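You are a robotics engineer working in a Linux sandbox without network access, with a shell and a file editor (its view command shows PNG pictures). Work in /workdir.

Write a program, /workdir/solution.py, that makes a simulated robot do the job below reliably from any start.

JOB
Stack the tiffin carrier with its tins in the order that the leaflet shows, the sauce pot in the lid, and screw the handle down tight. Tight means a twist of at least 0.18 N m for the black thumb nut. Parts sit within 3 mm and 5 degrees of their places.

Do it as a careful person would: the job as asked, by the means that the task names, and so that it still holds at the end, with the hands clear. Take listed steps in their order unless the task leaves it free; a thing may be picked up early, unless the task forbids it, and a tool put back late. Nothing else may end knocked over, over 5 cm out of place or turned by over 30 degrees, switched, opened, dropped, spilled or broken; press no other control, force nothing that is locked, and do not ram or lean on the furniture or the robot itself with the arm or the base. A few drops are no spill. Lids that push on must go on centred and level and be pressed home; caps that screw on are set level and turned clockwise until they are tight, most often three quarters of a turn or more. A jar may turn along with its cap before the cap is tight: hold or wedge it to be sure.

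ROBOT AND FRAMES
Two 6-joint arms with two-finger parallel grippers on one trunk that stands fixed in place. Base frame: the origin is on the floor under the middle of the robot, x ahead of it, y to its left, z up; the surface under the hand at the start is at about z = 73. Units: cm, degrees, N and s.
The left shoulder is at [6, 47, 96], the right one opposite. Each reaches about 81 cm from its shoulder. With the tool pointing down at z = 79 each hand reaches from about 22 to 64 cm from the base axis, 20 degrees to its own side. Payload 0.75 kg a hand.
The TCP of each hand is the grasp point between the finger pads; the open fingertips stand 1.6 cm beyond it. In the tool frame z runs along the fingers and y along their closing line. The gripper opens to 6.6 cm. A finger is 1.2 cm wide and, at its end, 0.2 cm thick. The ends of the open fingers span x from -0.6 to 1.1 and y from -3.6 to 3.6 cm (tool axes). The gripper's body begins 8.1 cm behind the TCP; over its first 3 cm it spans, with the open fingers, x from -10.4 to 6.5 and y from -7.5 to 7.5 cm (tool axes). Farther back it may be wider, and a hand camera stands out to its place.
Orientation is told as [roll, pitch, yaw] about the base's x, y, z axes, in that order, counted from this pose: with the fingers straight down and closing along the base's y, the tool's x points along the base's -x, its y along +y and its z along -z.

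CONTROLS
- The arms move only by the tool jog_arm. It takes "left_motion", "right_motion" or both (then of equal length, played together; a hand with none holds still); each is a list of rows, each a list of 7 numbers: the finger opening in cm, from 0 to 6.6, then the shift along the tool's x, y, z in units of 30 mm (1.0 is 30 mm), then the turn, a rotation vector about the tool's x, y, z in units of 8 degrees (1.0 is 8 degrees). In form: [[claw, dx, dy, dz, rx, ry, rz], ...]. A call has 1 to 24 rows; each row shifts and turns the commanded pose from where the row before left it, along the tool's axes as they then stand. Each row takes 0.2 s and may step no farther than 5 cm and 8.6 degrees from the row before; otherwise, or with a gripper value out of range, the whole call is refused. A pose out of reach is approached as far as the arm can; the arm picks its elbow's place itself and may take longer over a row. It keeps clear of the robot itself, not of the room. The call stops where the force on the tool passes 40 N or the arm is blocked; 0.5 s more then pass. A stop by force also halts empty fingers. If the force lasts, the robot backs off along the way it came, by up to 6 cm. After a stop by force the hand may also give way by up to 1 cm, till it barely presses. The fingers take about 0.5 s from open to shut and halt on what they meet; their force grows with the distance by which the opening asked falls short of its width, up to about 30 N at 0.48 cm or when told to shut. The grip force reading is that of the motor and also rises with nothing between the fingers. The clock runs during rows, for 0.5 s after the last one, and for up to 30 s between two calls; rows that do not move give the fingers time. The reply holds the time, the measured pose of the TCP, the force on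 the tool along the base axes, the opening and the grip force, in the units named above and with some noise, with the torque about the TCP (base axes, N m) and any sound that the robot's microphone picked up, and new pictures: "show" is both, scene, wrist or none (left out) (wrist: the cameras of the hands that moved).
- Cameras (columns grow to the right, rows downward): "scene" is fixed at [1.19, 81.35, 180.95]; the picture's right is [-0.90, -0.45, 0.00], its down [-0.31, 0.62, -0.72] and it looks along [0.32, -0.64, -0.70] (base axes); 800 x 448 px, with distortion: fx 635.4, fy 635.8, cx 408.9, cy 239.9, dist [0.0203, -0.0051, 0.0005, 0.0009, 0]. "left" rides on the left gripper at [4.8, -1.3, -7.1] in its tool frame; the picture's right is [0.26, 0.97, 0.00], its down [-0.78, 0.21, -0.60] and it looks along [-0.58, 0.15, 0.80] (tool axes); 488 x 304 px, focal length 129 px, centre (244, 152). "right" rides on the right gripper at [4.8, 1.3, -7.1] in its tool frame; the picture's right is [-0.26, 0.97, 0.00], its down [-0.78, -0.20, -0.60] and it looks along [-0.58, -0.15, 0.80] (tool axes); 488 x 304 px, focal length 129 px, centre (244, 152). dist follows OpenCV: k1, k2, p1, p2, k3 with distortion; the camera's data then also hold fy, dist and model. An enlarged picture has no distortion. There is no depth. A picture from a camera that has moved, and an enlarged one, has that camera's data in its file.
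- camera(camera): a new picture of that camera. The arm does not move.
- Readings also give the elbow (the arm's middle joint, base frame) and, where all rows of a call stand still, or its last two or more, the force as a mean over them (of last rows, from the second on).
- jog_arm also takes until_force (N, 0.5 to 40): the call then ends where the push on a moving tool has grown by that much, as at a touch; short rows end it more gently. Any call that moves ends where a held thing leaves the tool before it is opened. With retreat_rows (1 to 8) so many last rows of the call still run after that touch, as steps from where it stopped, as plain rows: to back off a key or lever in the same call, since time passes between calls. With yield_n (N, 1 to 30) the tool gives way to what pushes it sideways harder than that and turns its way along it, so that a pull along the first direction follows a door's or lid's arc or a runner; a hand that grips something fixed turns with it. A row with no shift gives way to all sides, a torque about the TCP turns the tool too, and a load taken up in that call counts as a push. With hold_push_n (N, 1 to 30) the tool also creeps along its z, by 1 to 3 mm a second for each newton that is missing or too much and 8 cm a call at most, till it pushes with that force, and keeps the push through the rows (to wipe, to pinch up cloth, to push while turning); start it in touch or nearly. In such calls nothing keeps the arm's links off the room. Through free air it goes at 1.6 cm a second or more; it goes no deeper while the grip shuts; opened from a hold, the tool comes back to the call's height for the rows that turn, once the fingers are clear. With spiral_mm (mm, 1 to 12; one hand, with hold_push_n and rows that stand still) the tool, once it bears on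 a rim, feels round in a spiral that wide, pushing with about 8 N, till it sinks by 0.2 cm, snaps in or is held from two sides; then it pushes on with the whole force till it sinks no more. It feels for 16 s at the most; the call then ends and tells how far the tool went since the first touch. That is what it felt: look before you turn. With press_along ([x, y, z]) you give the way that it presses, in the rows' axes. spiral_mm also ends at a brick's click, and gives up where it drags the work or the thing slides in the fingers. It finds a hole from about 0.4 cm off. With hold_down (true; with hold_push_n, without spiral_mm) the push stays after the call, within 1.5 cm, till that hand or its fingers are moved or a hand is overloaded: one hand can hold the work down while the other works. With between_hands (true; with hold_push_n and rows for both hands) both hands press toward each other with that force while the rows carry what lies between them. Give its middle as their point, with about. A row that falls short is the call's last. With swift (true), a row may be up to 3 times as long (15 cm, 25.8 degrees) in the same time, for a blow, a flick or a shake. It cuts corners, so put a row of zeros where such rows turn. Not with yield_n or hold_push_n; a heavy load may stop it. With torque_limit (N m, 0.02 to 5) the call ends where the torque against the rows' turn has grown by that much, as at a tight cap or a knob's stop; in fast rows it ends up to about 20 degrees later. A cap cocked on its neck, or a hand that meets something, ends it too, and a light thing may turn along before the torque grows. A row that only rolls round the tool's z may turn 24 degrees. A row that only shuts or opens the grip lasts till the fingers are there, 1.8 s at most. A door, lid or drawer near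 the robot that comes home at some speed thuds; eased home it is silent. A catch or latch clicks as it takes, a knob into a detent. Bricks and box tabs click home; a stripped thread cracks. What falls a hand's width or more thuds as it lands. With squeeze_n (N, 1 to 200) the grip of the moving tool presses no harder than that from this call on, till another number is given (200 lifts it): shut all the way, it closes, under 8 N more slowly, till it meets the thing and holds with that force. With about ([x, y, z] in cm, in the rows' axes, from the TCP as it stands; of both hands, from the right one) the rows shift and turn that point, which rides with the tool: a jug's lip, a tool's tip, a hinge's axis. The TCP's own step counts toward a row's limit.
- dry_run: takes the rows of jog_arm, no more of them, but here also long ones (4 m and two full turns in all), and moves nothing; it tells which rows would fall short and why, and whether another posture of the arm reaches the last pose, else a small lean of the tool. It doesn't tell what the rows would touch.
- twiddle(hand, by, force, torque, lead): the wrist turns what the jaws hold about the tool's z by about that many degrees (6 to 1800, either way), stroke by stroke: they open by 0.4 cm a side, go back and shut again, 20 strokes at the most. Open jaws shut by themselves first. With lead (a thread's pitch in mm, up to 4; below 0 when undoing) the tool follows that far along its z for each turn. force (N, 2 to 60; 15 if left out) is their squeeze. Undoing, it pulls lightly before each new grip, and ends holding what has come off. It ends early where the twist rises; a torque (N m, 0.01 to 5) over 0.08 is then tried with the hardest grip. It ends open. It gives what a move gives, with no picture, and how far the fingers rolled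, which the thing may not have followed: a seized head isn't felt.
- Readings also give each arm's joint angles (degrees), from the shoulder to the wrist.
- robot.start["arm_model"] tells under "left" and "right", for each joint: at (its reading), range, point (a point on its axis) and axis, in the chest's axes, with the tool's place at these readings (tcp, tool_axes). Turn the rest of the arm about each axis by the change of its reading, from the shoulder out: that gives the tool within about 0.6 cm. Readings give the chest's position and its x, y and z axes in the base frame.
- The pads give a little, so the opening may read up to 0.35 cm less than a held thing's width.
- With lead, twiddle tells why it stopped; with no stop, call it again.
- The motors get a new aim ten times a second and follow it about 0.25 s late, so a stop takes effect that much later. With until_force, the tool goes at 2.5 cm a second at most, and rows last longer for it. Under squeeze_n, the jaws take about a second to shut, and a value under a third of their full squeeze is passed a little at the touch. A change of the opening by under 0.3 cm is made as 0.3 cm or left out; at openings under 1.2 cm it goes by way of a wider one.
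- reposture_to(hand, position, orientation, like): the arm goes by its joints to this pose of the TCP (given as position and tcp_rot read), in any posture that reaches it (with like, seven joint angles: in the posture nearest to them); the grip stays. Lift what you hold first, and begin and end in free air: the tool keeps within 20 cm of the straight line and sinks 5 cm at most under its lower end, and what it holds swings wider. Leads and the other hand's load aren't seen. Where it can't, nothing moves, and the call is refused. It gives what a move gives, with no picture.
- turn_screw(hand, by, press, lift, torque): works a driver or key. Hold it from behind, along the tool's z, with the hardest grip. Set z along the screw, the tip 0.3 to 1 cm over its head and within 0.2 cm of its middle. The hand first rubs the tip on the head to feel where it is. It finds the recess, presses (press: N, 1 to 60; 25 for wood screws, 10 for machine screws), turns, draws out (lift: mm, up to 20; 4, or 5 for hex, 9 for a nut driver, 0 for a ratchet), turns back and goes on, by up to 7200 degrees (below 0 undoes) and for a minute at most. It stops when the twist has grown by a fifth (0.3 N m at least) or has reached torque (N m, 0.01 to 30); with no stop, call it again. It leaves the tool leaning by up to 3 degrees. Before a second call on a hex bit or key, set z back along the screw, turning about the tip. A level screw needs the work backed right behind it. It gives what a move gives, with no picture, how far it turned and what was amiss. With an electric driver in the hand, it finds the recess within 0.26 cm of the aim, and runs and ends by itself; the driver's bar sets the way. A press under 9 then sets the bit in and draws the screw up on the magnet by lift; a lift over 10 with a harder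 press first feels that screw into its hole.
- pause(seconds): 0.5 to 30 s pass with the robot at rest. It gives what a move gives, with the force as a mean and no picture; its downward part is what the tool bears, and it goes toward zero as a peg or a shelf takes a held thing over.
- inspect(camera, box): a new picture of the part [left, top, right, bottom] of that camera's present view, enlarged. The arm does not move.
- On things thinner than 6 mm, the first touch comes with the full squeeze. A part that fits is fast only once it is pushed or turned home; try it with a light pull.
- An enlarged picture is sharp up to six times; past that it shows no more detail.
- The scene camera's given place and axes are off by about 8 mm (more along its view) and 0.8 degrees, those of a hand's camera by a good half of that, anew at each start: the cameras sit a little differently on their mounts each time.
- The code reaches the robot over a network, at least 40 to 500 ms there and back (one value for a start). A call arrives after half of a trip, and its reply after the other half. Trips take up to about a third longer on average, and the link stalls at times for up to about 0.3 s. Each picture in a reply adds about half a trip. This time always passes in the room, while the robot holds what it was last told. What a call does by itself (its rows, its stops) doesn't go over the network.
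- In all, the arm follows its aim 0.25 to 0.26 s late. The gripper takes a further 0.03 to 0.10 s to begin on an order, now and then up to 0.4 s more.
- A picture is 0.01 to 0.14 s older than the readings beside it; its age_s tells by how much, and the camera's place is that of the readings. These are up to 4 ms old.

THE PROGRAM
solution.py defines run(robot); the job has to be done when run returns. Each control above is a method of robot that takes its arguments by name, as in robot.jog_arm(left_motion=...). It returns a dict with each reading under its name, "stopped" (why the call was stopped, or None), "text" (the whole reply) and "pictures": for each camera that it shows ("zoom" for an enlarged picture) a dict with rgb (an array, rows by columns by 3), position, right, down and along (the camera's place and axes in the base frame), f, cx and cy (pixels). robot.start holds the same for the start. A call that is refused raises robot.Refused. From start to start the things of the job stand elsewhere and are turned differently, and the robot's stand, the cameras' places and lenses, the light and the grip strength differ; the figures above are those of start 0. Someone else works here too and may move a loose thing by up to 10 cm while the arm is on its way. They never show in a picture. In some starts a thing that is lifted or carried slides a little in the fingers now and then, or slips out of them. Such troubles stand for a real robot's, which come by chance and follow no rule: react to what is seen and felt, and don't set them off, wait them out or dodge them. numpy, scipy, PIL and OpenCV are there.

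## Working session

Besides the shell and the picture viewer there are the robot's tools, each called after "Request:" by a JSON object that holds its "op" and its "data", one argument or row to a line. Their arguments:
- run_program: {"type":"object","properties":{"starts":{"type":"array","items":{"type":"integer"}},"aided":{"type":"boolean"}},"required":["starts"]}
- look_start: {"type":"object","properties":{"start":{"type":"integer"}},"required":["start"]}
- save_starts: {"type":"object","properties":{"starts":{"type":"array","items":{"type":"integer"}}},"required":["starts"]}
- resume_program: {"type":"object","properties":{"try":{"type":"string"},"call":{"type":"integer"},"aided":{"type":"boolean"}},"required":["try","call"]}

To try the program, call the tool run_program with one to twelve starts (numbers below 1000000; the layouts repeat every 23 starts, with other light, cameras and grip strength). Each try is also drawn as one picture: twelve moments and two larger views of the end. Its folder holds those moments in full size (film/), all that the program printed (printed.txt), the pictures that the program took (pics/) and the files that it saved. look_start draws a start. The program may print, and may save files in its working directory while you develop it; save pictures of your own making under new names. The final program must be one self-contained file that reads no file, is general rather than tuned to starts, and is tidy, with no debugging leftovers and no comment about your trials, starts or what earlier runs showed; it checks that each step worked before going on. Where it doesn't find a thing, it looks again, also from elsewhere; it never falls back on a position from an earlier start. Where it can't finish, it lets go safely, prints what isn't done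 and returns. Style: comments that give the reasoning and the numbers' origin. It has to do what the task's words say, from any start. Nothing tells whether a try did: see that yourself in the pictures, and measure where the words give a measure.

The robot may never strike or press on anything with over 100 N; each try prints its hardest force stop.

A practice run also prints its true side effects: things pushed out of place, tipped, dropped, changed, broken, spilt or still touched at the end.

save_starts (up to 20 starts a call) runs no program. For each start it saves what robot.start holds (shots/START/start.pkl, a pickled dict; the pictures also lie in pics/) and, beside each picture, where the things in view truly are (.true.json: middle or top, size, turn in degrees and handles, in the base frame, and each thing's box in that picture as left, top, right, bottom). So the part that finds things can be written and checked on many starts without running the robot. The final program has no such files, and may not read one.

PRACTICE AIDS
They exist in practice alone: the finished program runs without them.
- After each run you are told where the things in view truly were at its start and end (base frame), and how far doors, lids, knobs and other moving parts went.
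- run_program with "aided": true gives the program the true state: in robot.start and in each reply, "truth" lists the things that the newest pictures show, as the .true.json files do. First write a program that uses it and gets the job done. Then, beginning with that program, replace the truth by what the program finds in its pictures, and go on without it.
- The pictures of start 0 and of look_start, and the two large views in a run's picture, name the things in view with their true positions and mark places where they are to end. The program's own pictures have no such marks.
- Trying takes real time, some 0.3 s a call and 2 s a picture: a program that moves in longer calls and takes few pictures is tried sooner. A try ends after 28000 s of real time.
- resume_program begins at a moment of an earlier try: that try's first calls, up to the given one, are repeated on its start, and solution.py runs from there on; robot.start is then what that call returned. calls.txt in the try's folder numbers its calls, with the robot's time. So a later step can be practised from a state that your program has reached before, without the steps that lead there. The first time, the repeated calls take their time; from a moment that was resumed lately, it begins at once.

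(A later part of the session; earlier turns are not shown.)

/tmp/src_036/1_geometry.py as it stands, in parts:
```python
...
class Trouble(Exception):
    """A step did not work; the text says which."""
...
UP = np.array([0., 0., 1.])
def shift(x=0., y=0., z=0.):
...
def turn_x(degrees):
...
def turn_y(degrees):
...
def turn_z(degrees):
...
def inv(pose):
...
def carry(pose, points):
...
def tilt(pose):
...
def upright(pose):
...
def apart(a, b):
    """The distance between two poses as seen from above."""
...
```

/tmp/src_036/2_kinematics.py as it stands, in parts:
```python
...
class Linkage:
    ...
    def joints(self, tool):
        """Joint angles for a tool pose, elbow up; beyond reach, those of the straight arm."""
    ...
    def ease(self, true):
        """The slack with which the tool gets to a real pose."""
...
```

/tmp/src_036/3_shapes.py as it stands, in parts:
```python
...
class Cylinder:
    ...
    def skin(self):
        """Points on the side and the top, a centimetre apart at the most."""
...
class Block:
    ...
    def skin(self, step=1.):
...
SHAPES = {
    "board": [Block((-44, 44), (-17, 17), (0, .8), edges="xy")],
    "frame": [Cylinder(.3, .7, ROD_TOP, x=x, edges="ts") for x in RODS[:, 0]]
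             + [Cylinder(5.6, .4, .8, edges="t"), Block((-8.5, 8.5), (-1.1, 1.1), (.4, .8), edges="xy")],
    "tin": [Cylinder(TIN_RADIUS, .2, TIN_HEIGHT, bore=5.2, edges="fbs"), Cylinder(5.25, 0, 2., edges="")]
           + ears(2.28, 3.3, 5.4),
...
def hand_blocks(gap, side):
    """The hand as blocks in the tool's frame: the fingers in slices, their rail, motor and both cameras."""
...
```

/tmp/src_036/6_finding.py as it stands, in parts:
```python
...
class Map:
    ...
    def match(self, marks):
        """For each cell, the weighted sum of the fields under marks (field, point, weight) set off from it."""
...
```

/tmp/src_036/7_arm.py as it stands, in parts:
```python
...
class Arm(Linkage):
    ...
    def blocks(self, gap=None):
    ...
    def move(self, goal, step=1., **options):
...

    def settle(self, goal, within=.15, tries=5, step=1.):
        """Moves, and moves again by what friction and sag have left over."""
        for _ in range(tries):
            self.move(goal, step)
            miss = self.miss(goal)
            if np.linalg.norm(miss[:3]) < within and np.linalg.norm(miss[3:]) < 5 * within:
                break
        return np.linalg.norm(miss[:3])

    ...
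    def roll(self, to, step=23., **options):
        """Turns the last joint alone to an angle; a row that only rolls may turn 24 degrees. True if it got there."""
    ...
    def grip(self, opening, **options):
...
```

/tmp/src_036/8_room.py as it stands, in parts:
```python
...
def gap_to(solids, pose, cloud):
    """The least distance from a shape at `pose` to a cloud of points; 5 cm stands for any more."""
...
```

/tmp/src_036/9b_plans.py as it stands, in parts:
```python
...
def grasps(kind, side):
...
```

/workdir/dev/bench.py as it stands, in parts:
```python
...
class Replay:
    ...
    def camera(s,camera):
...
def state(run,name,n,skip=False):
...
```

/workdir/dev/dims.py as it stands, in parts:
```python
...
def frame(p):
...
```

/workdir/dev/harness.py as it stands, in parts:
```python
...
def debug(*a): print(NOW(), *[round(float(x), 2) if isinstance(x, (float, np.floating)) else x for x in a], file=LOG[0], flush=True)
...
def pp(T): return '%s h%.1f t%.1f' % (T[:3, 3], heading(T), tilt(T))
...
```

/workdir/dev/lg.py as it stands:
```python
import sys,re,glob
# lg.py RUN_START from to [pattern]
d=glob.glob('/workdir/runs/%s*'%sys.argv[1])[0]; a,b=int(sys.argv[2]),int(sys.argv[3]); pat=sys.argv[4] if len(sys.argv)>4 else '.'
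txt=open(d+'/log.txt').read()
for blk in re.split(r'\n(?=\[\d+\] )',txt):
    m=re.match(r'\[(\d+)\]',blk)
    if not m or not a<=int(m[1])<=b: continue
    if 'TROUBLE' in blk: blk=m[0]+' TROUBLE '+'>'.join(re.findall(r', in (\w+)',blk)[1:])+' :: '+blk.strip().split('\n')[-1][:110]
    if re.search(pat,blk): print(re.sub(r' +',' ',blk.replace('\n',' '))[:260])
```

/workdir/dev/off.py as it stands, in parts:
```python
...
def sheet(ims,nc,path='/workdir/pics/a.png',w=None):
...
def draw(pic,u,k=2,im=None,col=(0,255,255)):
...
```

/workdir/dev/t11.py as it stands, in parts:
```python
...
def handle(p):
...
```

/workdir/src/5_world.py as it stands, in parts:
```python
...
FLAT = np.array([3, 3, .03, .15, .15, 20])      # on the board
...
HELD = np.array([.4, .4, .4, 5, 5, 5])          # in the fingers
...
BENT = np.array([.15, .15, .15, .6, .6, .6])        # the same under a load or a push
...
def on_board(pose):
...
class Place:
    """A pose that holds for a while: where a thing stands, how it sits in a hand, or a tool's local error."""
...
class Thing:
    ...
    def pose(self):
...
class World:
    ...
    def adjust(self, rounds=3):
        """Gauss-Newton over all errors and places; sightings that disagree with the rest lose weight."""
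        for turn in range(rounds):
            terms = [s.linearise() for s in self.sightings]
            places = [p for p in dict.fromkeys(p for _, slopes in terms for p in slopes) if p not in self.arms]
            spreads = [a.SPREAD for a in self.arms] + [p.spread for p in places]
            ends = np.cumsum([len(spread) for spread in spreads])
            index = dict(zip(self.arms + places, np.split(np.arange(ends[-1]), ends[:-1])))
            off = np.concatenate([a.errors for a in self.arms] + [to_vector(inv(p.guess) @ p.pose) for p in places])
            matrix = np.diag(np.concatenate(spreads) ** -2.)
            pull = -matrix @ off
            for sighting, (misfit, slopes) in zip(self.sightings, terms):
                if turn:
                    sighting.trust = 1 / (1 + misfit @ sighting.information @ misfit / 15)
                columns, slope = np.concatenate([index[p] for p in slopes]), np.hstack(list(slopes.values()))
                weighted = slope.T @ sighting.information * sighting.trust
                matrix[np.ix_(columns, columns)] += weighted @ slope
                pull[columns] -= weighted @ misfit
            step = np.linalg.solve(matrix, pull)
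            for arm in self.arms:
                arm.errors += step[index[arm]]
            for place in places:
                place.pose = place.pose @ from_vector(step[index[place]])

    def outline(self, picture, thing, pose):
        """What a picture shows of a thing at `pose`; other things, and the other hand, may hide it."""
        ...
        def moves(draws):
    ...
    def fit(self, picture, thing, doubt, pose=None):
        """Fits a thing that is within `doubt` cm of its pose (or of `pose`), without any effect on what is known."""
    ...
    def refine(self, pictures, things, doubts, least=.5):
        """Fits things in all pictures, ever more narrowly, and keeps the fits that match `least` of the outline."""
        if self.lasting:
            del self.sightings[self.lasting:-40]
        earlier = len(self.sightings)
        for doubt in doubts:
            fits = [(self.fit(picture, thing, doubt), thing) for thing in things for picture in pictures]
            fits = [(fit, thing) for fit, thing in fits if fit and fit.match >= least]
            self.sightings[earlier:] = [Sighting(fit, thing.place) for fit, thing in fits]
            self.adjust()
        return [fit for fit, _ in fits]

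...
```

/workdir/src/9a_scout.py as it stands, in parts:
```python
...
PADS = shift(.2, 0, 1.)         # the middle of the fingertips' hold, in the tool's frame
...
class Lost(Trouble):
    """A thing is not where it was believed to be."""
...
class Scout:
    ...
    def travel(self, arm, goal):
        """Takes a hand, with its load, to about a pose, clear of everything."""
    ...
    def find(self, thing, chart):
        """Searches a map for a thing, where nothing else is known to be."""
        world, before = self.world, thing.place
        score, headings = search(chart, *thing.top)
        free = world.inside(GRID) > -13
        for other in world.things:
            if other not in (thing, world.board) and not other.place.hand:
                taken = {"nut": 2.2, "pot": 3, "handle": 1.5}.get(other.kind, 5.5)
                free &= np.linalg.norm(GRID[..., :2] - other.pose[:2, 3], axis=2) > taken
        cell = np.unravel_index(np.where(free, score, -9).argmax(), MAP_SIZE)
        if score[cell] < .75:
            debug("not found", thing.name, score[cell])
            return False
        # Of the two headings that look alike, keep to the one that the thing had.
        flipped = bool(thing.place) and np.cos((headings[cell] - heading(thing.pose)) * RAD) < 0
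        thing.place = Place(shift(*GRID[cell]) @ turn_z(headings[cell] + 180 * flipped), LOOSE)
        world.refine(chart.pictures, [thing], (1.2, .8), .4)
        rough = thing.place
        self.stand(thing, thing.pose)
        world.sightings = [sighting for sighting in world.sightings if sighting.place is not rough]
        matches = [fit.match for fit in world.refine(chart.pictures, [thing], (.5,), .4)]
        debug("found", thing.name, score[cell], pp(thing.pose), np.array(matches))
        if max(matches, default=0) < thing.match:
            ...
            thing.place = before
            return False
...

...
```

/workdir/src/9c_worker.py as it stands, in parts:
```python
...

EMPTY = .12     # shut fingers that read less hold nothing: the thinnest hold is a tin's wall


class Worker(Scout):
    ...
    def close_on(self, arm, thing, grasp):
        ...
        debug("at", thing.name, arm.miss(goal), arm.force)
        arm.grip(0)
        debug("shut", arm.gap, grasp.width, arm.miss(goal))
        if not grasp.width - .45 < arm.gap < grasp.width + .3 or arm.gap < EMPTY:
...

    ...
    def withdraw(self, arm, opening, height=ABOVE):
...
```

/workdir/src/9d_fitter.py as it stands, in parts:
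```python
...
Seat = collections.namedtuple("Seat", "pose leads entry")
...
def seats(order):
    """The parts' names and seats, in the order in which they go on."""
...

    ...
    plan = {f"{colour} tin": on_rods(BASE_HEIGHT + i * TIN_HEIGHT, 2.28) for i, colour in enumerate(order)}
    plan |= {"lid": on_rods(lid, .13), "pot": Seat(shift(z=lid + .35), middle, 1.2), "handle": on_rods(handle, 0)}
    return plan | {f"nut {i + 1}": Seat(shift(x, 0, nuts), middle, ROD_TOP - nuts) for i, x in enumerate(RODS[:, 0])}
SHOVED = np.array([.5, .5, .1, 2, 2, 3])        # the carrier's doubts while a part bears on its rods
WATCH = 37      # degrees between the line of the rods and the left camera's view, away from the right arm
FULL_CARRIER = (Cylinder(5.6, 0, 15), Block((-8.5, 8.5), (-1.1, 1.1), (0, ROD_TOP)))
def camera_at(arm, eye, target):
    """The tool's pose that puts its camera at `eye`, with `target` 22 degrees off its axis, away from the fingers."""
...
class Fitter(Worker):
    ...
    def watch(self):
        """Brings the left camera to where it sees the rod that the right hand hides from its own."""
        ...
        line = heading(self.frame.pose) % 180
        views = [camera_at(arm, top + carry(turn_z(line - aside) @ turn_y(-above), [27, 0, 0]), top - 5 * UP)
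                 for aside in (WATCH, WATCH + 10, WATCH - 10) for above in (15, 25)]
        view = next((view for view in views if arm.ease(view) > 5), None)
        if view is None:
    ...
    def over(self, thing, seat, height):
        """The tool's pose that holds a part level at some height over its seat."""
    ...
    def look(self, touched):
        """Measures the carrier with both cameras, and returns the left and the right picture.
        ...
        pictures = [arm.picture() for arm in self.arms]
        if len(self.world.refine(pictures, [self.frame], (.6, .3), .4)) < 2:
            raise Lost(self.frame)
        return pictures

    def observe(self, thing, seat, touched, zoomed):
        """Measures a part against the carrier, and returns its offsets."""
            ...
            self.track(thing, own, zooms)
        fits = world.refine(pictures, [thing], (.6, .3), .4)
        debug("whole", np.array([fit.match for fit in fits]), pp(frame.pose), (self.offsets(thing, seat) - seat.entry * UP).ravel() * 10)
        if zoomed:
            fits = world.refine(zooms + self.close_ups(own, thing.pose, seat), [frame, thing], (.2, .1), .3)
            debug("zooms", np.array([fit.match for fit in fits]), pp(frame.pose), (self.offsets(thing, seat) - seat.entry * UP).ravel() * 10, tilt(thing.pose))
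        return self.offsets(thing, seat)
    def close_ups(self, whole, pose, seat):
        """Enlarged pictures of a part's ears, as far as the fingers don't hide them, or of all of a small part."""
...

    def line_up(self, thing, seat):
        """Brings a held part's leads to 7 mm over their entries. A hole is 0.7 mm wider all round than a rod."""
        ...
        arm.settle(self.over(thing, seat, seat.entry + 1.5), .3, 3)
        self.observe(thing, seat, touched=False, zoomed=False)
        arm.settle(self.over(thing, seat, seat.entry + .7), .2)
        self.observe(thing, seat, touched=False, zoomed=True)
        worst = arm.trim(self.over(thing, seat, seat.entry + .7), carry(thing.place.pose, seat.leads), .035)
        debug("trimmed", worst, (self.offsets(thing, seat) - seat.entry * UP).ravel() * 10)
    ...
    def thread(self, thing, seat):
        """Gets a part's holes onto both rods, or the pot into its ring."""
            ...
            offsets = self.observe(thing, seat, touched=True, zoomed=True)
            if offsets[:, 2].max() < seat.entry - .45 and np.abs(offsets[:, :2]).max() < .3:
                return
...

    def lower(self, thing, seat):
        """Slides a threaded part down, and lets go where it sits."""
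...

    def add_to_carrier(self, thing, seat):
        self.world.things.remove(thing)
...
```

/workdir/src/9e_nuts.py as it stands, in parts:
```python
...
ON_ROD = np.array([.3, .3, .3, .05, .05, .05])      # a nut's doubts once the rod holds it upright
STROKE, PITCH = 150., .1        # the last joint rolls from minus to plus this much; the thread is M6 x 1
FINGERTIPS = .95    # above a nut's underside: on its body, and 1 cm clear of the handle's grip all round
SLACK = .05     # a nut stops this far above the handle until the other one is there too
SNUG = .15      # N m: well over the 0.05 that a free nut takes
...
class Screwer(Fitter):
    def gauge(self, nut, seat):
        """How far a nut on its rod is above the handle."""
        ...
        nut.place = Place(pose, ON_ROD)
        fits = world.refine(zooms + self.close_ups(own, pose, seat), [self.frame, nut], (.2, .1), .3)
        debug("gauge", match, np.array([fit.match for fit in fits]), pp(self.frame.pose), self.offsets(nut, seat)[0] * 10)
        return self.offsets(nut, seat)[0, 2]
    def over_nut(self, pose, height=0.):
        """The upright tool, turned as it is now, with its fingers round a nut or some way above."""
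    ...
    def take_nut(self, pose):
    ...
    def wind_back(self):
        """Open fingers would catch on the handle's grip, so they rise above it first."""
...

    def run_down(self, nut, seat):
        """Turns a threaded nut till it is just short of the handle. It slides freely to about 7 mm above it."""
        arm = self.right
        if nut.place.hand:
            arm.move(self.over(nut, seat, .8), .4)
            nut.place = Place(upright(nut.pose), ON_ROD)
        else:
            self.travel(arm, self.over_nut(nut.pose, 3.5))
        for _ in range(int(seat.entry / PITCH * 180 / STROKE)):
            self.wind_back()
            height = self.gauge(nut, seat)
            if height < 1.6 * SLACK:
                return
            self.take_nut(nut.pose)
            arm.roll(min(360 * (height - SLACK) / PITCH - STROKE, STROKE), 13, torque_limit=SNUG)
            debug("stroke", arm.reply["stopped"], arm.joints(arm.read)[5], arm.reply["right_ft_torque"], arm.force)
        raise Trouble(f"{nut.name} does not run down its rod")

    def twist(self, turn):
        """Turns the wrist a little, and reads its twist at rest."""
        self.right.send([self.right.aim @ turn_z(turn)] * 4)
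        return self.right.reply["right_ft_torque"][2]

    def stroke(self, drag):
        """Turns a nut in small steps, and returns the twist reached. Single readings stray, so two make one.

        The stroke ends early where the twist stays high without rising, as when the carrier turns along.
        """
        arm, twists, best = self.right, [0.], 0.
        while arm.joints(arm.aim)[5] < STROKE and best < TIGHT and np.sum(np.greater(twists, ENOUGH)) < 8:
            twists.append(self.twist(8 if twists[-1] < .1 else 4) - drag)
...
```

View /workdir/pics/a.png

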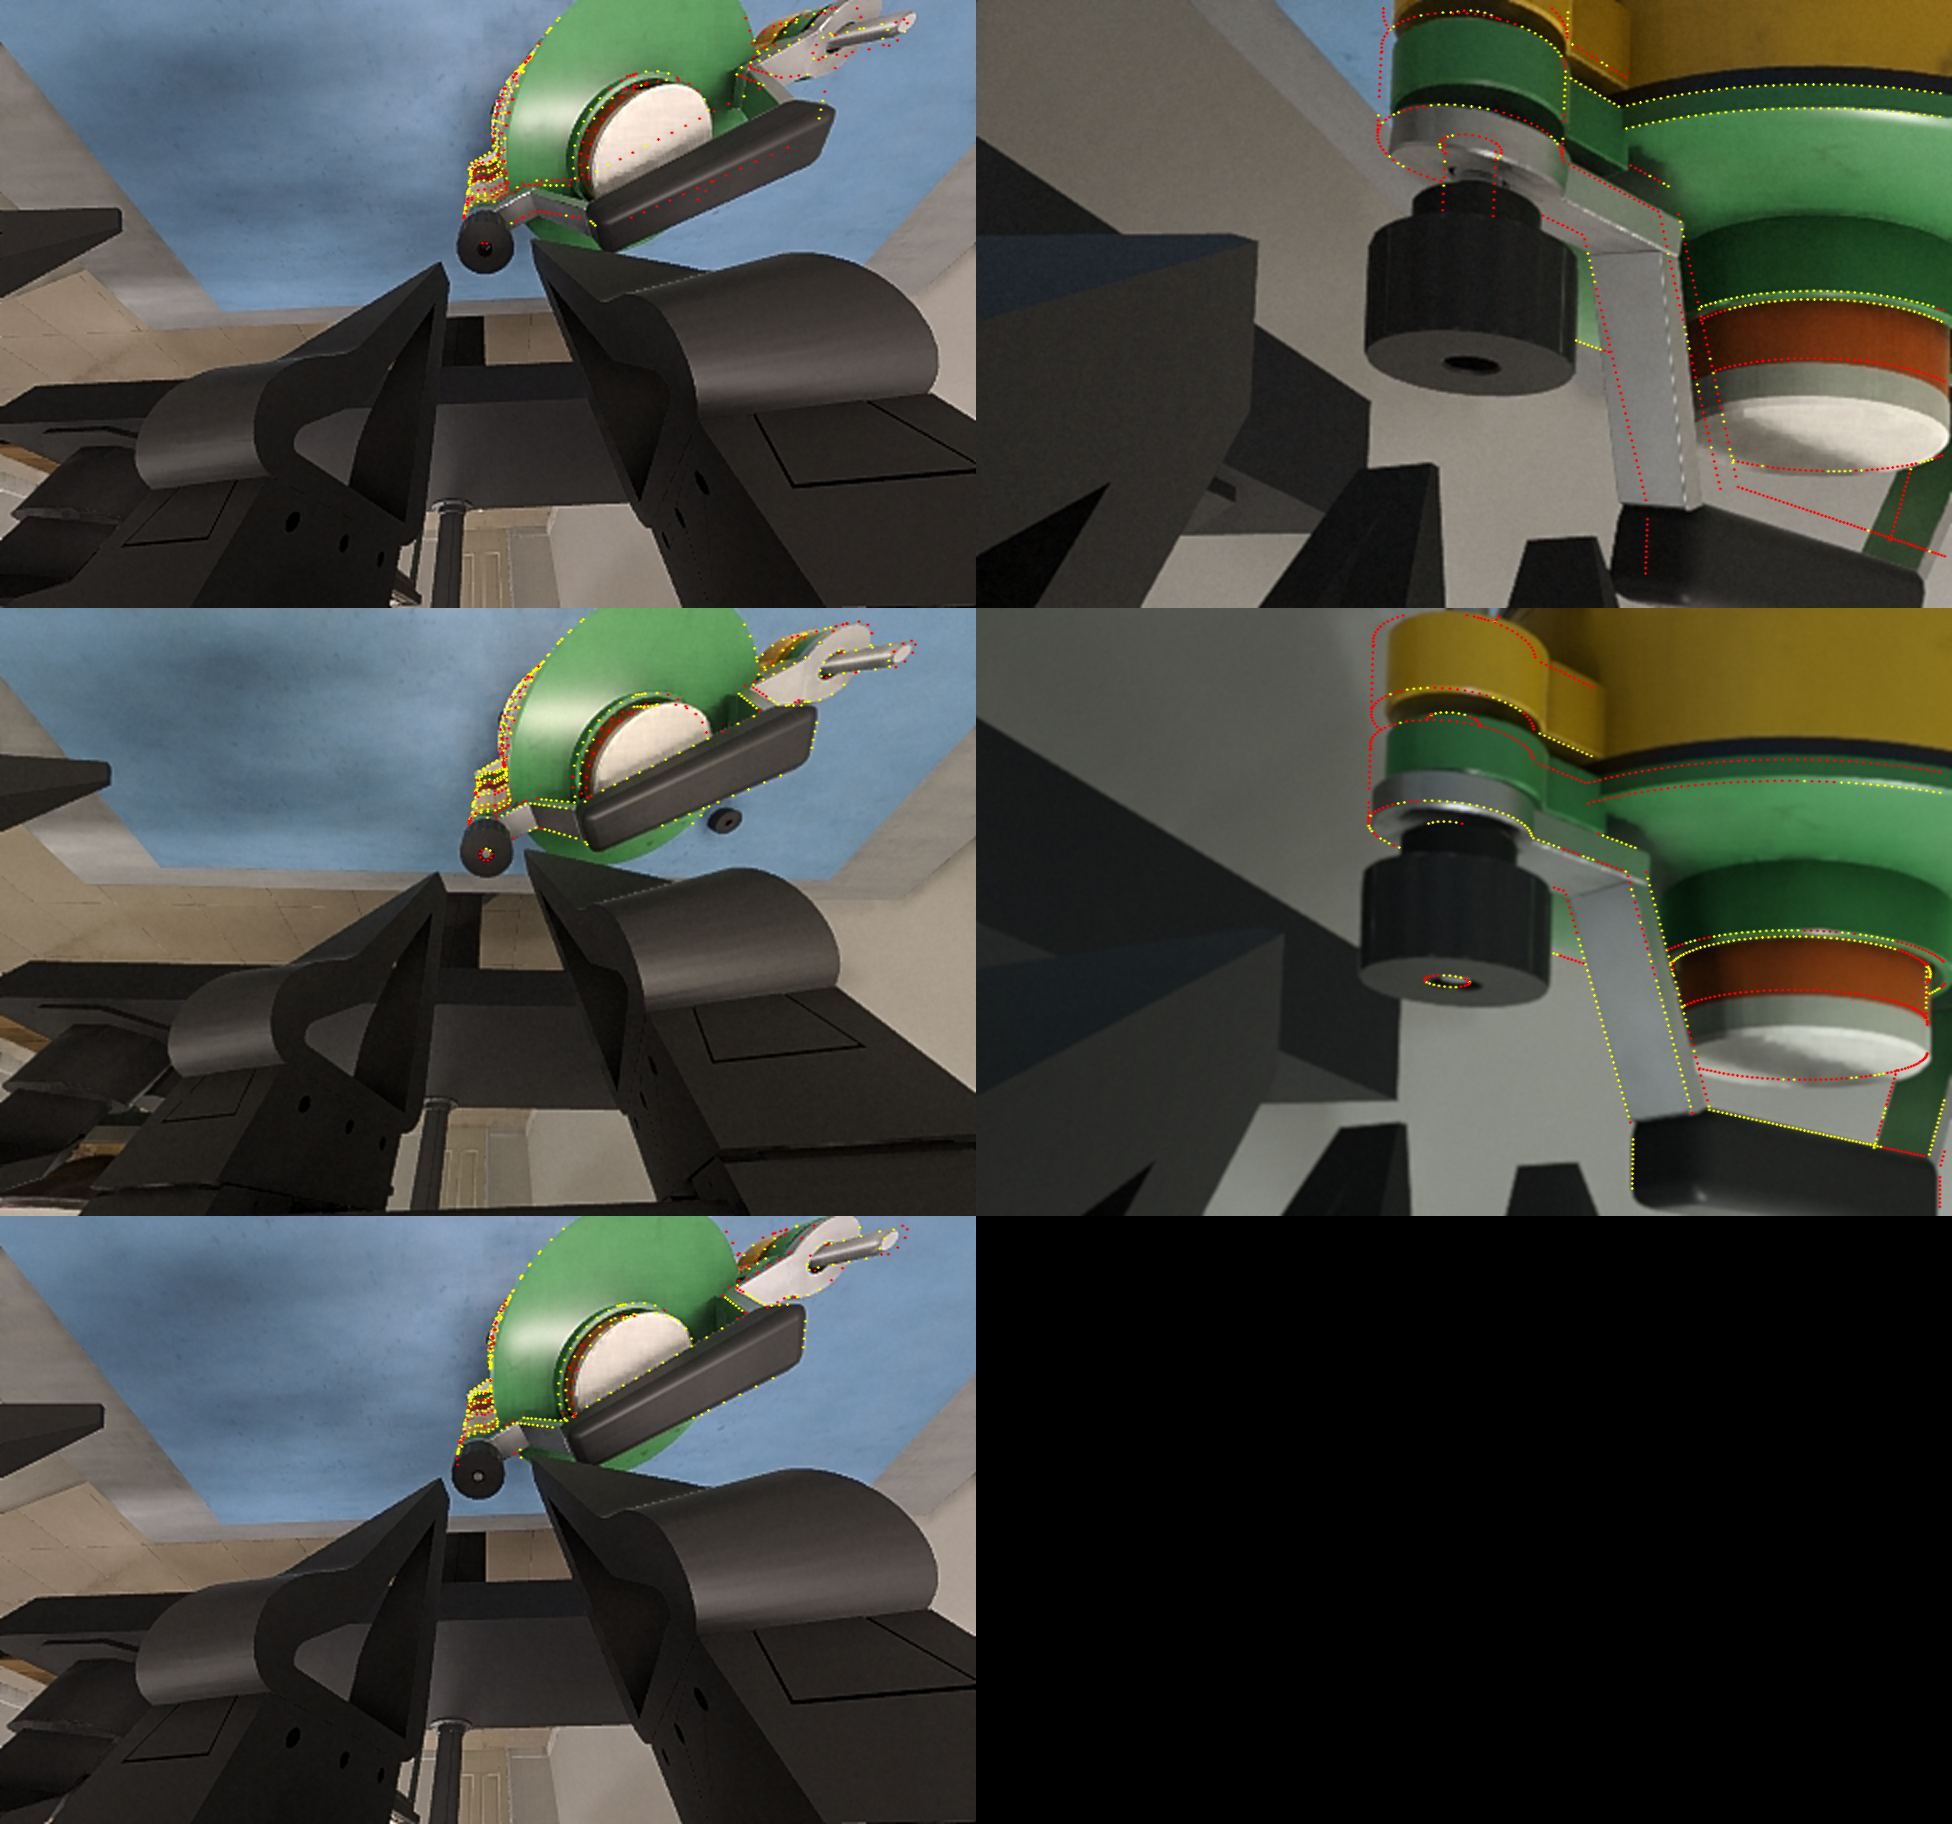

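```bash
cd /workdir/dev; cat > t23.py <<'E'
exec(open('/workdir/dev/bench.py').read())
ims=[]
_fit=World.fit
def f2(s,p,t,d,pose=None):
    f=_fit(s,p,t,d,pose);print('  fit',p.arm.name,t.name,d,f and (round(f.match,2),len(f.points),pp(p.camera()@f.found)));return f
World.fit=f2
for n in (724,745):
    job,a,k=state('036_start59','gauge',n)
    W=job.world
    print(pp(job.frame.pose),[(t.name,pp(t.pose)) for t in W.things],pp(job.left.tool),pp(job.right.tool))
    try: job.look(False)
    except Exception as e: print('EXC',e)
    for p in list(SEEN): ims.append(draw(p,[],1.5))
sheet(ims,2)
E
python t23.py; python lg.py 036_start59 720 760; grep -E '^(72[0-9]|74[0-7]) ' ../runs/036_start59/moves.txt | cut -c1-250
```

```text
[ 47.07 -15.92  73.79] h119.9 t0.1 [('board', '[ 45.1  -15.78  73.  ] h90.5 t0.0'), ('frame', '[ 47.07 -15.92  73.79] h119.9 t0.1'), ('nut 1', '[43.32 -9.51 90.3 ] h110.0 t0.1'), ('nut 2', '[ 50.73 -59.36  73.95] h-0.6 t0.9')] [50.61  0.28 98.12] h57.5 t130.6 [43.62 -9.68 95.96] h13.0 t179.0
  fit left frame 0.6 (0.66, 399, '[ 46.93 -15.44  73.74] h119.5 t0.4')
  fit right frame 0.6 (0.41, 406, '[ 46.94 -15.63  74.05] h120.7 t0.6')
  fit left frame 0.3 (0.67, 397, '[ 46.87 -15.68  73.82] h120.1 t0.1')
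  fit right frame 0.3 (0.39, 388, '[ 46.89 -15.66  73.97] h121.0 t0.0')
EXC the frame is not where it was
[ 46.84 -15.59  73.82] h119.5 t0.1 [('board', '[ 45.12 -15.77  73.  ] h90.5 t0.0'), ('frame', '[ 46.84 -15.59  73.82] h119.5 t0.1'), ('nut 1', '[43.31 -9.57 90.3 ] h110.0 t0.1'), ('nut 2', '[ 50.75 -59.33  73.96] h-0.6 t0.9')] [ 23.71  37.94 110.39] h151.2 t177.4 [43.5  -9.57 99.16] h13.0 t179.8
  fit left frame 0.6 None
  fit right frame 0.6 (0.77, 361, '[ 46.78 -15.49  73.98] h119.9 t0.6')
  fit left frame 0.3 None
  fit right frame 0.3 (0.76, 359, '[ 46.51 -15.6   73.89] h119.9 t0.1')
EXC the frame is not where it was
[721] stroke None 103.21 [-0.16, 0.18, 0.1] [-2.4 1.4 -0.1]
[726] TROUBLE install>run_down>g>gauge>look :: <run_path>.Lost: the frame is not where it was
[735] not found frame 0.54
[737] not found frame 0.55
[739] not found frame 0.64
[741] found frame 0.76 [ 46.84 -15.59 73.82] h119.5 t0.1 [0.84 0.69 0.79 0.8 ]
[747] TROUBLE install>run_down>g>gauge>look :: <run_path>.Lost: the frame is not where it was
[754] not found frame 0.53
[756] not found frame 0.57
[758] not found frame 0.65
[760] found frame 0.76 [ 46.8 -15.7 73.8] h120.2 t0.3 [0.85 0.65 0.76 0.82]
720 jog_arm time: 879.7 | left_position: [50.06, 0.18, 98.57] | left_tcp_rot: [16.8, -50.2, -124.3] | left_ft_force: [-0.1, -0.3, 0.5] | left_mean force: [0.07, -0.02, -0.28] | left_ft_torque: [-0.03, 0.03, 0.02] | left_finger_gap: 6.55 | left_grip_f
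721 jog_arm time: 884.3 | left_position: [50.06, 0.18, 98.57] | left_tcp_rot: [16.8, -50.2, -124.3] | left_ft_force: [-0.2, 0.5, -1.0] | left_ft_torque: [-0.02, 0.01, 0.0] | left_finger_gap: 6.55 | left_grip_force: 0.0 | left_joint angles: [33.5, 50.
722 jog_arm time: 885.7 | left_position: [50.06, 0.18, 98.57] | left_tcp_rot: [16.8, -50.2, -124.3] | left_ft_force: [0.2, -0.8, 0.1] | left_mean force: [-0.14, -0.13, 0.13] | left_ft_torque: [0.01, -0.01, -0.02] | left_finger_gap: 6.55 | left_grip_f
723 jog_arm time: 886.8 | left_position: [50.06, 0.18, 98.57] | left_tcp_rot: [16.8, -50.2, -124.3] | left_ft_force: [-1.0, 1.0, 0.8] | left_ft_torque: [0.0, -0.03, 0.0] | left_finger_gap: 6.55 | left_grip_force: 0.1 | left_joint angles: [33.5, 50.8,
724 jog_arm time: 889.9 | left_position: [50.06, 0.18, 98.57] | left_tcp_rot: [16.8, -50.2, -124.3] | left_ft_force: [0.7, 1.0, -0.2] | left_ft_torque: [0.02, -0.02, 0.01] | left_finger_gap: 6.55 | left_grip_force: 0.1 | left_joint angles: [33.5, 50.
727 jog_arm time: 891.8 | left_position: [50.06, 0.18, 98.57] | left_tcp_rot: [16.8, -50.2, -124.3] | left_ft_force: [-0.1, 0.6, -0.5] | left_mean force: [0.13, 0.04, 0.02] | left_ft_torque: [0.0, 0.01, 0.0] | left_finger_gap: 6.55 | left_grip_force:
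728 jog_arm time: 892.9 | left_position: [49.92, 0.24, 101.17] | left_tcp_rot: [16.6, -50.1, -124.5] | left_ft_force: [-9.7, 5.7, -2.0] | left_ft_torque: [-0.12, 0.0, 0.08] | left_finger_gap: 6.55 | left_grip_force: 0.1 | left_joint angles: [33.5, 51
729 jog_arm time: 894.1 | left_position: [49.92, 0.24, 101.18] | left_tcp_rot: [16.7, -50.1, -124.6] | left_ft_force: [-8.6, 5.3, -2.2] | left_mean force: [-9.24, 5.99, -2.22] | left_ft_torque: [-0.08, -0.05, 0.05] | left_finger_gap: 6.55 | left_grip
740 jog_arm time: 924.9 | left_position: [22.98, 37.25, 110.28] | left_tcp_rot: [-0.6, -1.5, -30.6] | left_ft_force: [1.5, -1.1, 0.7] | left_ft_torque: [0.02, -0.02, 0.04] | left_finger_gap: 6.55 | left_grip_force: 0.0 | left_joint angles: [29.1, -31
742 jog_arm time: 929.0 | left_position: [22.97, 37.25, 110.28] | left_tcp_rot: [-0.6, -1.5, -30.6] | left_ft_force: [0.2, -0.4, 0.2] | left_ft_torque: [0.03, -0.01, 0.02] | left_finger_gap: 6.55 | left_grip_force: 0.2 | left_joint angles: [29.1, -31
743 jog_arm time: 930.4 | left_position: [22.97, 37.25, 110.28] | left_tcp_rot: [-0.6, -1.5, -30.6] | left_ft_force: [0.5, -0.5, -0.7] | left_mean force: [0.36, -0.28, -0.05] | left_ft_torque: [-0.05, -0.03, -0.02] | left_finger_gap: 6.55 | left_grip
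744 jog_arm time: 931.7 | left_position: [22.97, 37.25, 110.28] | left_tcp_rot: [-0.6, -1.5, -30.6] | left_ft_force: [1.2, -0.8, -0.5] | left_ft_torque: [-0.01, -0.03, -0.01] | left_finger_gap: 6.55 | left_grip_force: 0.2 | left_joint angles: [29.1, 
745 jog_arm time: 934.3 | left_position: [22.97, 37.26, 110.28] | left_tcp_rot: [-0.6, -1.5, -30.6] | left_ft_force: [-0.6, -0.8, 0.3] | left_ft_torque: [-0.03, -0.04, 0.02] | left_finger_gap: 6.55 | left_grip_force: 0.1 | left_joint angles: [29.1, -
```

```bash
cd /workdir; python - <<'E'
import re
def sub(f,a,b,c=1):
    s=open('src/'+f).read(); assert s.count(a)>=1,(f,a); assert c!=1 or s.count(a)==1,(f,a,s.count(a)); open('src/'+f,'w').write(s.replace(a,b))
sub('5_world.py','''        """Fits things in all pictures, ever more narrowly, and keeps the fits that match `least` of the outline."""''',
'''        """Fits things in all pictures, ever more narrowly, and keeps the fits that match `least` of the outline.

        Returns the matches of the first thing.
        """''')
sub('5_world.py','        return [fit for fit, _ in fits]','        return [fit.match for fit, thing in fits if thing is things[0]]')
sub('9a_scout.py','matches = [fit.match for fit in world.refine(chart.pictures, [thing], (.5,), .4)]','matches = world.refine(chart.pictures, [thing], (.5,), .4)')
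sub('9a_scout.py','if score[cell] < .75:','if score[cell] < thing.match:')
sub('9d_fitter.py','Seat(shift(z=lid + .35), middle, 1.2)','Seat(shift(z=lid + .5), middle, 1.1)')
sub('9d_fitter.py','''        views = [camera_at(arm, top + carry(turn_z(line - aside) @ turn_y(-above), [27, 0, 0]), top - 5 * UP)
                 for aside in (WATCH, WATCH + 10, WATCH - 10) for above in (15, 25)]
''','''        views = (camera_at(arm, top + carry(turn_z(line - WATCH - aside) @ turn_y(-above), [far, 0, 0]), top - 5 * UP)
                 for far in (27, 31, 35) for aside in (0, 10, -10, 20, -20) for above in (15, 25))
''')
sub('9d_fitter.py','''        for arm in self.arms:
            arm.stance = Place(arm.stance.pose, BENT, guess=shift())
''','''        if apart(self.left.tool, self.frame.pose) > 30:
            self.watch()
        for arm in self.arms:
            arm.stance = Place(arm.stance.pose, BENT, guess=shift())
''')
sub('9d_fitter.py','''        if len(self.world.refine(pictures, [self.frame], (.6, .3), .4)) < 2:
            raise Lost(self.frame)
        return pictures
''','''        for doubts, least in (((.6, .3), .5), ((1.2, .4), .35)):
            matches = self.world.refine(pictures, [self.frame], doubts, least)
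            debug("look", np.array(matches))
            if len(matches) == 2:
                return pictures
        raise Lost(self.frame)
''')
sub('9d_fitter.py','''        fits = world.refine(pictures, [thing], (.6, .3), .4)
        debug("whole", np.array([fit.match for fit in fits]), pp''','''        matches = world.refine(pictures, [thing], (.6, .3), .4)
        debug("whole", np.array(matches), pp''')
sub('9d_fitter.py','''            fits = world.refine(zooms + self.close_ups(own, thing.pose, seat), [frame, thing], (.2, .1), .3)
            debug("zooms", np.array([fit.match for fit in fits]), pp''','''            matches = world.refine(zooms + self.close_ups(own, thing.pose, seat), [thing, frame], (.2, .1), .3)
            debug("zooms", np.array(matches), pp''')
sub('9e_nuts.py','''        fits = world.refine(zooms + self.close_ups(own, pose, seat), [self.frame, nut], (.2, .1), .3)
        debug("gauge", match, np.array([fit.match for fit in fits]), pp''','''        matches = world.refine(zooms + self.close_ups(own, pose, seat), [nut, self.frame], (.2, .1), .3)
        debug("gauge", match, np.array(matches), pp''')
E
cat dev/t21.py; cat dev/cmp.py
```

```text
# replay observe/gauge; write log like the online one
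exec(open('/workdir/dev/bench.py').read())
import io
tag=sys.argv[3]
for run in sorted({r for r,n in states('036_*','observe')})[int(sys.argv[1])::int(sys.argv[2])]:
    LOG[0]=open(f'/tmp/{tag}_{run}.txt','w');T=0
    S=[(n,'observe') for r,n in states(run,'observe')]+[(n,'gauge') for r,n in states(run,'gauge')][:16]
    for n,name in sorted(S):
        job,a,k=state(run,name,n);_rb[0]=job.left.robot;t0=time.time()
        try: getattr(job,name)(*a,**k)
        except Trouble as e: debug('EXC',name,e)
        T+=time.time()-t0
    print(run,len(S),T)
import sys,re,glob,numpy as np
def nums(s): return np.array(re.findall(r'-?\d+\.?\d*',s),float)
def parse(files):
    R={'track':[],'whole':[],'zooms':[],'gauge':[]};rel=[];exc=[]
    for f in files:
        s=re.search(r'start(\d+)',f)[1];L=open(f).read().split('\n')
        old=open(glob.glob(f'/workdir/runs/036_start{s}/log.txt')[0]).read()
        released={int(x) for x in re.findall(r'\[(\d+)\] released',old)};g=[]
        for l in L:
            m=re.match(r'\[(\d+)\] (\w+) (.*)',l)
            if not m or int(m[1])>1400: continue
            br=re.findall(r'\[([^\]]*)\]',m[3])
            if m[2]=='EXC': exc.append(s+':'+m[1]+m[3][:30])
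            if m[2]=='track': R['track'].append(float(re.search(r' ([01]\.\d+) ',m[3])[1]))
            if m[2] in('whole','zooms'): R[m[2]]+=list(nums(br[0]))
            if m[2]=='zooms' and {int(m[1])+d for d in(-1,0,1)}&released:
                o=nums(br[2]).reshape(-1,3);e=min((154.2,118.2,82.2,46.2,31.7,12,25),key=lambda e:abs(o[:,2].mean()+e));o[:,2]+=e;rel.append(np.abs(o).max(0))
            if m[2]=='gauge' and len(g)<16: R['gauge']+=list(nums(br[0]));g.append(nums(br[2])[2])
        print(s,' '.join('%.1f'%x for x in g))
    print({k:(len(v),round(np.mean(v),3),round(np.percentile(v,10),2)) for k,v in R.items()},exc)
    rel=np.array(rel);print('released',len(rel),np.median(rel,0),np.percentile(rel,90,axis=0),rel.max(0))
for tag in sys.argv[1:]:
    parse(sorted(glob.glob('/workdir/runs/036_*/log.txt' if tag=='old' else f'/tmp/{tag}_036*.txt')))
```

```bash
cd /workdir; python - <<'E'
import re,glob,numpy as np
np.set_printoptions(precision=0,suppress=True,linewidth=220)
for d in sorted(glob.glob('runs/036_*')):
    F={}
    for l in open(d+'/moves.txt'):
        m=re.match(r'(\d+) (\w+) .*right_position: \[([^\]]*)\].*right_ft_force: \[([^\]]*)\]',l)
        if m: F[int(m[1])]=(float(m[3].split(',')[2]),np.array(m[4].split(','),float))
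    for n in re.findall(r'\[(\d+)\] seated',open(d+'/log.txt').read())[:12]:
        n=int(n);ks=[k for k in range(n-18,n+1) if k in F]
        if F[ks[0]][0]-F[n][0]>4: print(d[-2:],n,' '.join('%.0f:%.0f/%.0f'%(F[k][0],np.hypot(*F[k][1][:2]),F[k][1][2]) for k in ks[-11:]))
E
```

```text
46 117 93:2/0 91:1/2 89:1/2 87:2/0 85:2/2 83:1/1 81:2/2 79:1/2 78:2/3 78:5/-3
46 223 94:2/-4 94:2/-4 93:2/-2 92:0/0 90:6/-4 89:1/-0 86:1/-0 84:1/0 83:2/1 82:5/4
46 295 94:2/-2 95:2/-4 95:2/-2 94:6/-2 94:3/-1 92:1/0 90:2/0 88:1/1 86:1/0 86:6/2
46 358 94:3/-2 94:5/-2 94:3/-4 94:1/-2 94:2/-2 94:2/-3 93:2/2 92:3/2 90:1/1 89:5/2
47 127 94:3/-2 93:2/0 91:2/2 89:2/0 87:2/1 85:2/0 83:0/1 81:1/1 79:2/0 79:6/2
47 230 95:0/-3 94:1/0 93:1/-0 91:3/-0 89:2/0 87:2/2 85:2/1 83:3/1 82:6/7 82:6/11
47 343 95:2/-2 95:4/-3 95:1/-2 95:1/-3 94:1/1 92:1/-0 91:0/9 88:1/1 86:0/-0 86:0/3
47 421 94:2/-4 94:1/-4 94:1/-3 94:3/-2 94:1/-4 94:1/0 93:2/3 90:1/1 89:6/-3 89:4/2
48 108 94:1/-1 93:0/0 91:10/-2 89:2/-1 87:3/1 85:3/1 83:3/2 81:3/2 79:3/2 79:3/1
48 264 94:1/0 93:1/1 91:6/-1 89:1/1 87:2/0 85:3/1 82:3/1 82:7/1 82:4/2
48 320 95:6/-2 95:5/-3 95:5/-1 95:3/-2 94:6/1 93:1/-0 91:1/0 88:0/-1 86:0/-0 86:1/-0
48 408 95:1/-3 95:4/-4 95:1/-3 95:2/-2 94:1/-0 93:1/1 92:1/0 91:3/8 90:11/8 90:2/16
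49 180 94:1/-0 93:1/1 91:2/0 89:2/0 87:2/0 85:2/-0 83:2/0 81:1/2 79:4/2 79:1/5
49 321 94:1/-0 93:1/-0 91:0/0 89:1/1 87:1/1 85:1/1 83:0/1 81:1/1 79:2/-0 79:2/-1
49 425 95:2/-4 94:6/-2 93:1/0 91:2/4 89:2/0 87:2/2 85:1/1 83:2/1 82:2/3 82:2/-3
49 478 94:2/-2 94:0/-4 94:4/-4 93:4/1 93:1/-0 90:1/1 88:1/1 86:1/1 86:1/3
49 554 95:2/-2 95:1/-3 93:4/-2 93:1/1 92:1/1 90:1/0 89:1/8
49 633 96:1/-1 96:5/-1 96:2/-2 96:3/-1 96:0/-2 96:5/-2 96:1/-1 95:4/2 94:1/3 93:6/0 92:3/5
52 137 94:2/-1 93:2/-0 91:3/1 89:2/1 87:1/0 85:1/1 83:2/0 81:2/1 79:3/2 78:1/6
52 245 94:4/-1 93:1/-0 91:1/-1 89:1/-1 87:1/1 85:2/-0 83:1/1 81:2/0 79:1/0 79:1/6
52 399 95:4/-3 95:1/-3 94:2/-1 93:1/0 91:2/4 88:1/0 87:2/2 85:0/-0 83:0/-0 82:1/1
52 471 96:4/-4 96:1/-2 96:1/-4 94:1/-1 94:1/1 91:5/-2 89:0/-0 87:1/-0 86:7/-2 86:2/4
52 572 95:2/-4 95:2/-2 95:3/-3 95:2/-1 95:1/-2 94:2/2 93:1/1 90:1/1 89:5/4 89:1/8
53 165 93:2/-0 91:2/-0 89:1/0 87:0/-1 85:1/-0 83:1/1 81:1/0 79:2/-1 78:1/12 78:1/10
53 240 93:3/0 92:2/1 91:1/7 88:1/1 86:1/-0 84:2/2 82:3/4 82:7/0
53 297 94:1/-4 94:4/-3 94:3/-2 94:6/-3 93:3/-1 92:0/-0 90:1/-0 88:1/0 86:2/2 86:7/0
53 378 94:3/-4 94:3/-1 94:1/-3 94:2/-3 94:3/-3 93:4/0 92:2/1 90:1/0 89:2/7 89:6/3
57 109 93:1/-0 91:9/-2 89:1/1 87:2/1 85:1/-0 83:1/1 81:2/1 79:1/1 79:7/4 79:8/6
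57 187 94:4/-2 94:4/-1 94:3/0 93:1/1 91:2/1 89:2/2 87:1/0 85:1/1 83:1/-0 82:1/5
57 335 94:0/-3 94:3/-2 93:2/-1 93:1/1 90:1/0 88:1/0 86:2/1 85:3/0
57 408 95:2/-2 95:1/-3 94:1/-1 93:1/1 92:8/-2 90:4/7 90:8/23 90:13/27
59 138 94:3/-2 93:1/-0 92:2/1 89:2/0 88:1/1 85:1/0 84:1/1 82:1/-0 80:2/-0 79:1/4
59 222 94:3/-4 94:2/-3 94:1/-0 93:2/2 91:1/2 89:2/1 87:2/1 85:2/1 83:2/2 82:5/2
59 299 94:2/-2 94:1/-3 94:4/-2 94:2/-2 93:2/1 92:1/1 90:1/0 88:0/1 86:1/1 86:1/6
59 360 94:2/-4 94:1/-4 94:5/-2 94:5/-2 93:6/-2 93:1/0 92:7/-3 90:3/8 89:13/11 89:15/13
59 428 95:1/2 95:2/1 95:5/-2 94:4/-1 93:2/3 92:12/-1 91:12/1
```

```bash
cd /workdir; python - <<'E'
import re
def sub(f,a,b,c=1):
    s=open('src/'+f).read(); assert s.count(a)>=1,(f,a); assert c!=1 or s.count(a)==1,(f,a,s.count(a)); open('src/'+f,'w').write(s.replace(a,b))
s=open('src/9d_fitter.py').read()
a=s.index('    def lower(self');b=s.index('    def add_to_carrier')
s=s[:a]+'''    def slide_down(self, thing, seat, bottom):
        """Slides a threaded part down to a height over its seat. Where it binds, it is eased back and measured anew."""
        arm = self.right
        for _ in range(4):
            self.frame.place = Place(on_board(self.frame.pose), FLAT)
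            with contextlib.suppress(Stopped):
                for height in np.arange(bottom, self.offsets(thing, seat)[:, 2].min() - .5, 2.)[::-1]:
                    arm.move(self.over(thing, seat, height), .4, until_force=BINDING)
                return
            debug("binds", arm.reply["stopped"], arm.force, self.offsets(thing, seat).ravel() * 10)
            arm.move(shift(z=.6) @ arm.tool, .3)
            self.observe(thing, seat, touched=True, zoomed=True)
        raise Trouble(f"the {thing.name} binds on the rods")

    def lower(self, thing, seat):
        """Takes a threaded part to its seat and lets go."""
        arm = self.right
        self.slide_down(thing, seat, .7)
        if seat.entry > 4:      # after a long way down, what is known of the hand's place is stale
            self.observe(thing, seat, touched=True, zoomed=False)
        with contextlib.suppress(Stopped):
            arm.settle(self.over(thing, seat, -.05), .15, 2, .3, until_force=BINDING)
        debug("seated", arm.reply["stopped"], self.offsets(thing, seat).ravel() * 10, arm.force)
        thing.place = Place(thing.pose, HELD)
        arm.grip(self.grasp[arm].opening)
        arm.move(shift(z=3) @ arm.tool, .5)

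    def bed(self, thing, seat):
        """Gets a part that is on the carrier to sit within the job's 3 mm and 5 degrees.

        It can't sink below its seat, nor stray far from it while on the rods: what counts most is that it doesn't ride high.
        """
        arm = self.right
        for _ in range(3):
            if thing.place.hand:
                self.lower(thing, seat)
            offsets = self.observe(thing, seat, touched=False, zoomed=True)
            middle = offsets.mean(0)
            debug("released", offsets.ravel() * 10, tilt(thing.pose))
            if middle[2] < .2 and np.hypot(*middle[:2]) < .25 and np.abs(offsets).max() < .6 and tilt(thing.pose) < 4:
                return
            arm.claw = self.grasp[arm].opening
            arm.settle(shift(z=3) @ thing.pose @ self.grasp[arm].pose, .3, 2)
            self.close_on(arm, thing, self.grasp[arm])
            if thing.kind == "pot":     # no rods guide it, so it is lifted out and lined up anew
                self.thread(thing, seat)
        raise Trouble(f"the {thing.name} does not sit in its place")

'''+s[b:]
open('src/9d_fitter.py','w').write(s)
sub('9d_fitter.py','WATCH = 37 ','BINDING = 14    # N: the joints\' friction changes a force reading by up to 10\nWATCH = 37 ')
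sub('9d_fitter.py',"np.abs(offsets[:, :2]).max() < .3:","np.abs(offsets[:, :2]).max() < .5:")
sub('9d_fitter.py','''        self.observe(thing, seat, touched=False, zoomed=False)
        arm.settle(self.over(thing, seat, seat.entry + .7), .2)
''','''        self.observe(thing, seat, touched=False, zoomed=False)
        self.check_hold(thing, seat)
        arm.settle(self.over(thing, seat, seat.entry + .7), .2)
''')
sub('9d_fitter.py','''    def line_up(self, thing, seat):''','''    def check_hold(self, thing, seat):
        """The hand makes up for a slide in its fingers, as long as that doesn't bring it against the rods."""
        arm, tool = self.right, self.over(thing, seat, 0)
        room = gap_to(arm.blocks(), tool, carry(self.frame.pose, skin(self.frame.solids[:2])))
        swing = tilt(self.grasp[arm].pose @ thing.place.pose)
        debug("hold", room, swing, arm.ease(tool))
        if room < .6 or swing > (8 if thing.kind == "nut" else 15) or arm.ease(tool) < -3:
            raise Trouble(f"the {thing.name} has slid too far in the fingers")

    def line_up(self, thing, seat):''')
sub('7_arm.py','''def settle(self, goal, within=.15, tries=5, step=1.):''','''def settle(self, goal, within=.15, tries=5, step=1., **options):''')
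sub('7_arm.py','''            self.move(goal, step)
''','''            self.move(goal, step, **options)
''')
sub('9c_worker.py','''        arm.grip(0)
        debug("shut"''','''        arm.grip(0, squeeze_n=GENTLE if thing.kind == "pot" else FIRM)
        debug("shut"''')
sub('9c_worker.py','''thinnest hold is a tin's wall
''','''thinnest hold is a tin's wall
GENTLE, FIRM = 10, 200      # N: a third of the full squeeze for the pot's thin plastic, and no limit
''')
sub('9e_nuts.py','        arm.grip(0)\n','        arm.grip(0, squeeze_n=FIRM)\n')
s=open('src/9e_nuts.py').read()
a=s.index('    def run_down(self');b=s.index('    def twist(self')
s=s[:a]+'''    def run_down(self, nut, seat):
        """Turns a threaded nut down to the handle. It slides freely to about 6 mm above it.

        A gauging is good to half a millimetre and the lead of a stroke is exact, so each
        of the last few gaugings, less the lead since, is a vote on the nut's height.
        """
        arm, votes = self.right, np.zeros(0)
        slack = SLACK if nut.name == "nut 1" else -SLACK
        if nut.place.hand:
            self.slide_down(nut, seat, .8)
            nut.place = Place(upright(nut.pose), ON_ROD)
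        else:
            self.travel(arm, self.over_nut(nut.pose, 3.5))
        for _ in range(16):
            self.wind_back()
            votes = np.r_[votes[-4:], self.gauge(nut, seat)]
            height = np.median(votes)
            if height < slack + .02:
                return
            self.take_nut(nut.pose)
            turn = min(360 * (height - slack) / PITCH, 2 * STROKE)
            free = arm.roll(turn - STROKE, 13, torque_limit=SNUG)
            votes -= (arm.joints(arm.read)[5] + STROKE) / 360 * PITCH
            debug("stroke", arm.reply["stopped"], arm.joints(arm.read)[5], arm.reply["right_ft_torque"], arm.force, votes * 10)
            if (turn < 2 * STROKE) if free else (height < .3):
                self.withdraw(arm, 3.4, 3)
                return
        raise Trouble(f"{nut.name} does not run down its rod")

'''+s[b:]
open('src/9e_nuts.py','w').write(s)
sub('9e_nuts.py','SLACK = .05     # a nut stops this far above the handle until the other one is there too','SLACK = .08     # the first nut stops this far above the handle; the second goes on till it is snug')
E
cat > dev/t24.py <<'E'
exec(open('/workdir/dev/off.py').read())
rods=skin(tuple(SHAPES['frame'][:2]))
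S=seats(('green','red','white','yellow'))
for name,seat in S.items():
    kind=name.split()[-1] if 'tin' in name else name.split()[0]
    g=[g for g in grasps(kind,1) if g.fits]
    print(name,[round(gap_to(hand_blocks(round(x.width-.1,1),1),seat.pose@x.pose,rods),1) for x in g[:8]])
g=[g for g in grasps('tin',1) if g.fits][0];seat=S['green tin']
for nm,f in (('slide',lambda a:turn_z(a)@g.pose),('swing y',lambda a:g.pose@PADS@turn_y(a)@inv(PADS)),('swing x',lambda a:g.pose@PADS@turn_x(a)@inv(PADS))):
    print(nm,[(a,round(gap_to(hand_blocks(.2,1),seat.pose@f(a),rods),1)) for a in (-20,-15,-10,-5,5,10,15,20)])
E
python dev/t24.py; cd dev; (python t21.py 0 2 n3 > /tmp/a0.txt 2>&1 & python t21.py 1 2 n3 > /tmp/a1.txt 2>&1; wait) & sleep 1
```

```text
green tin [2.7, 2.7]
red tin [2.7, 2.7]
white tin [3.1, 3.1]
yellow tin [5.0, 5.0]
lid [3.0, 3.0, 3.0, 3.0, 3.0, 3.0]
pot [3.5, 3.5, 3.5, 3.3, 3.2, 3.2, 3.0, 2.7]
handle [5.0, 5.0, 5.0, 5.0, 5.0, 5.0]
nut 1 [1.0, 1.0, 1.0, 1.0, 1.0, 1.0, 1.0, 1.0]
nut 2 [1.0, 1.0, 1.0, 1.0, 1.0, 1.0, 1.0, 1.0]
slide [(-20, 0.1), (-15, 0.8), (-10, 1.4), (-5, 2.0), (5, 3.3), (10, 3.5), (15, 2.9), (20, 2.2)]
swing y [(-20, 0.6), (-15, 1.4), (-10, 2.2), (-5, 2.7), (5, 2.7), (10, 1.9), (15, 1.0), (20, 0.2)]
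swing x [(-20, 0.0), (-15, 0.0), (-10, 0.2), (-5, 1.4), (5, 3.5), (10, 4.1), (15, 4.1), (20, 4.3)]
```

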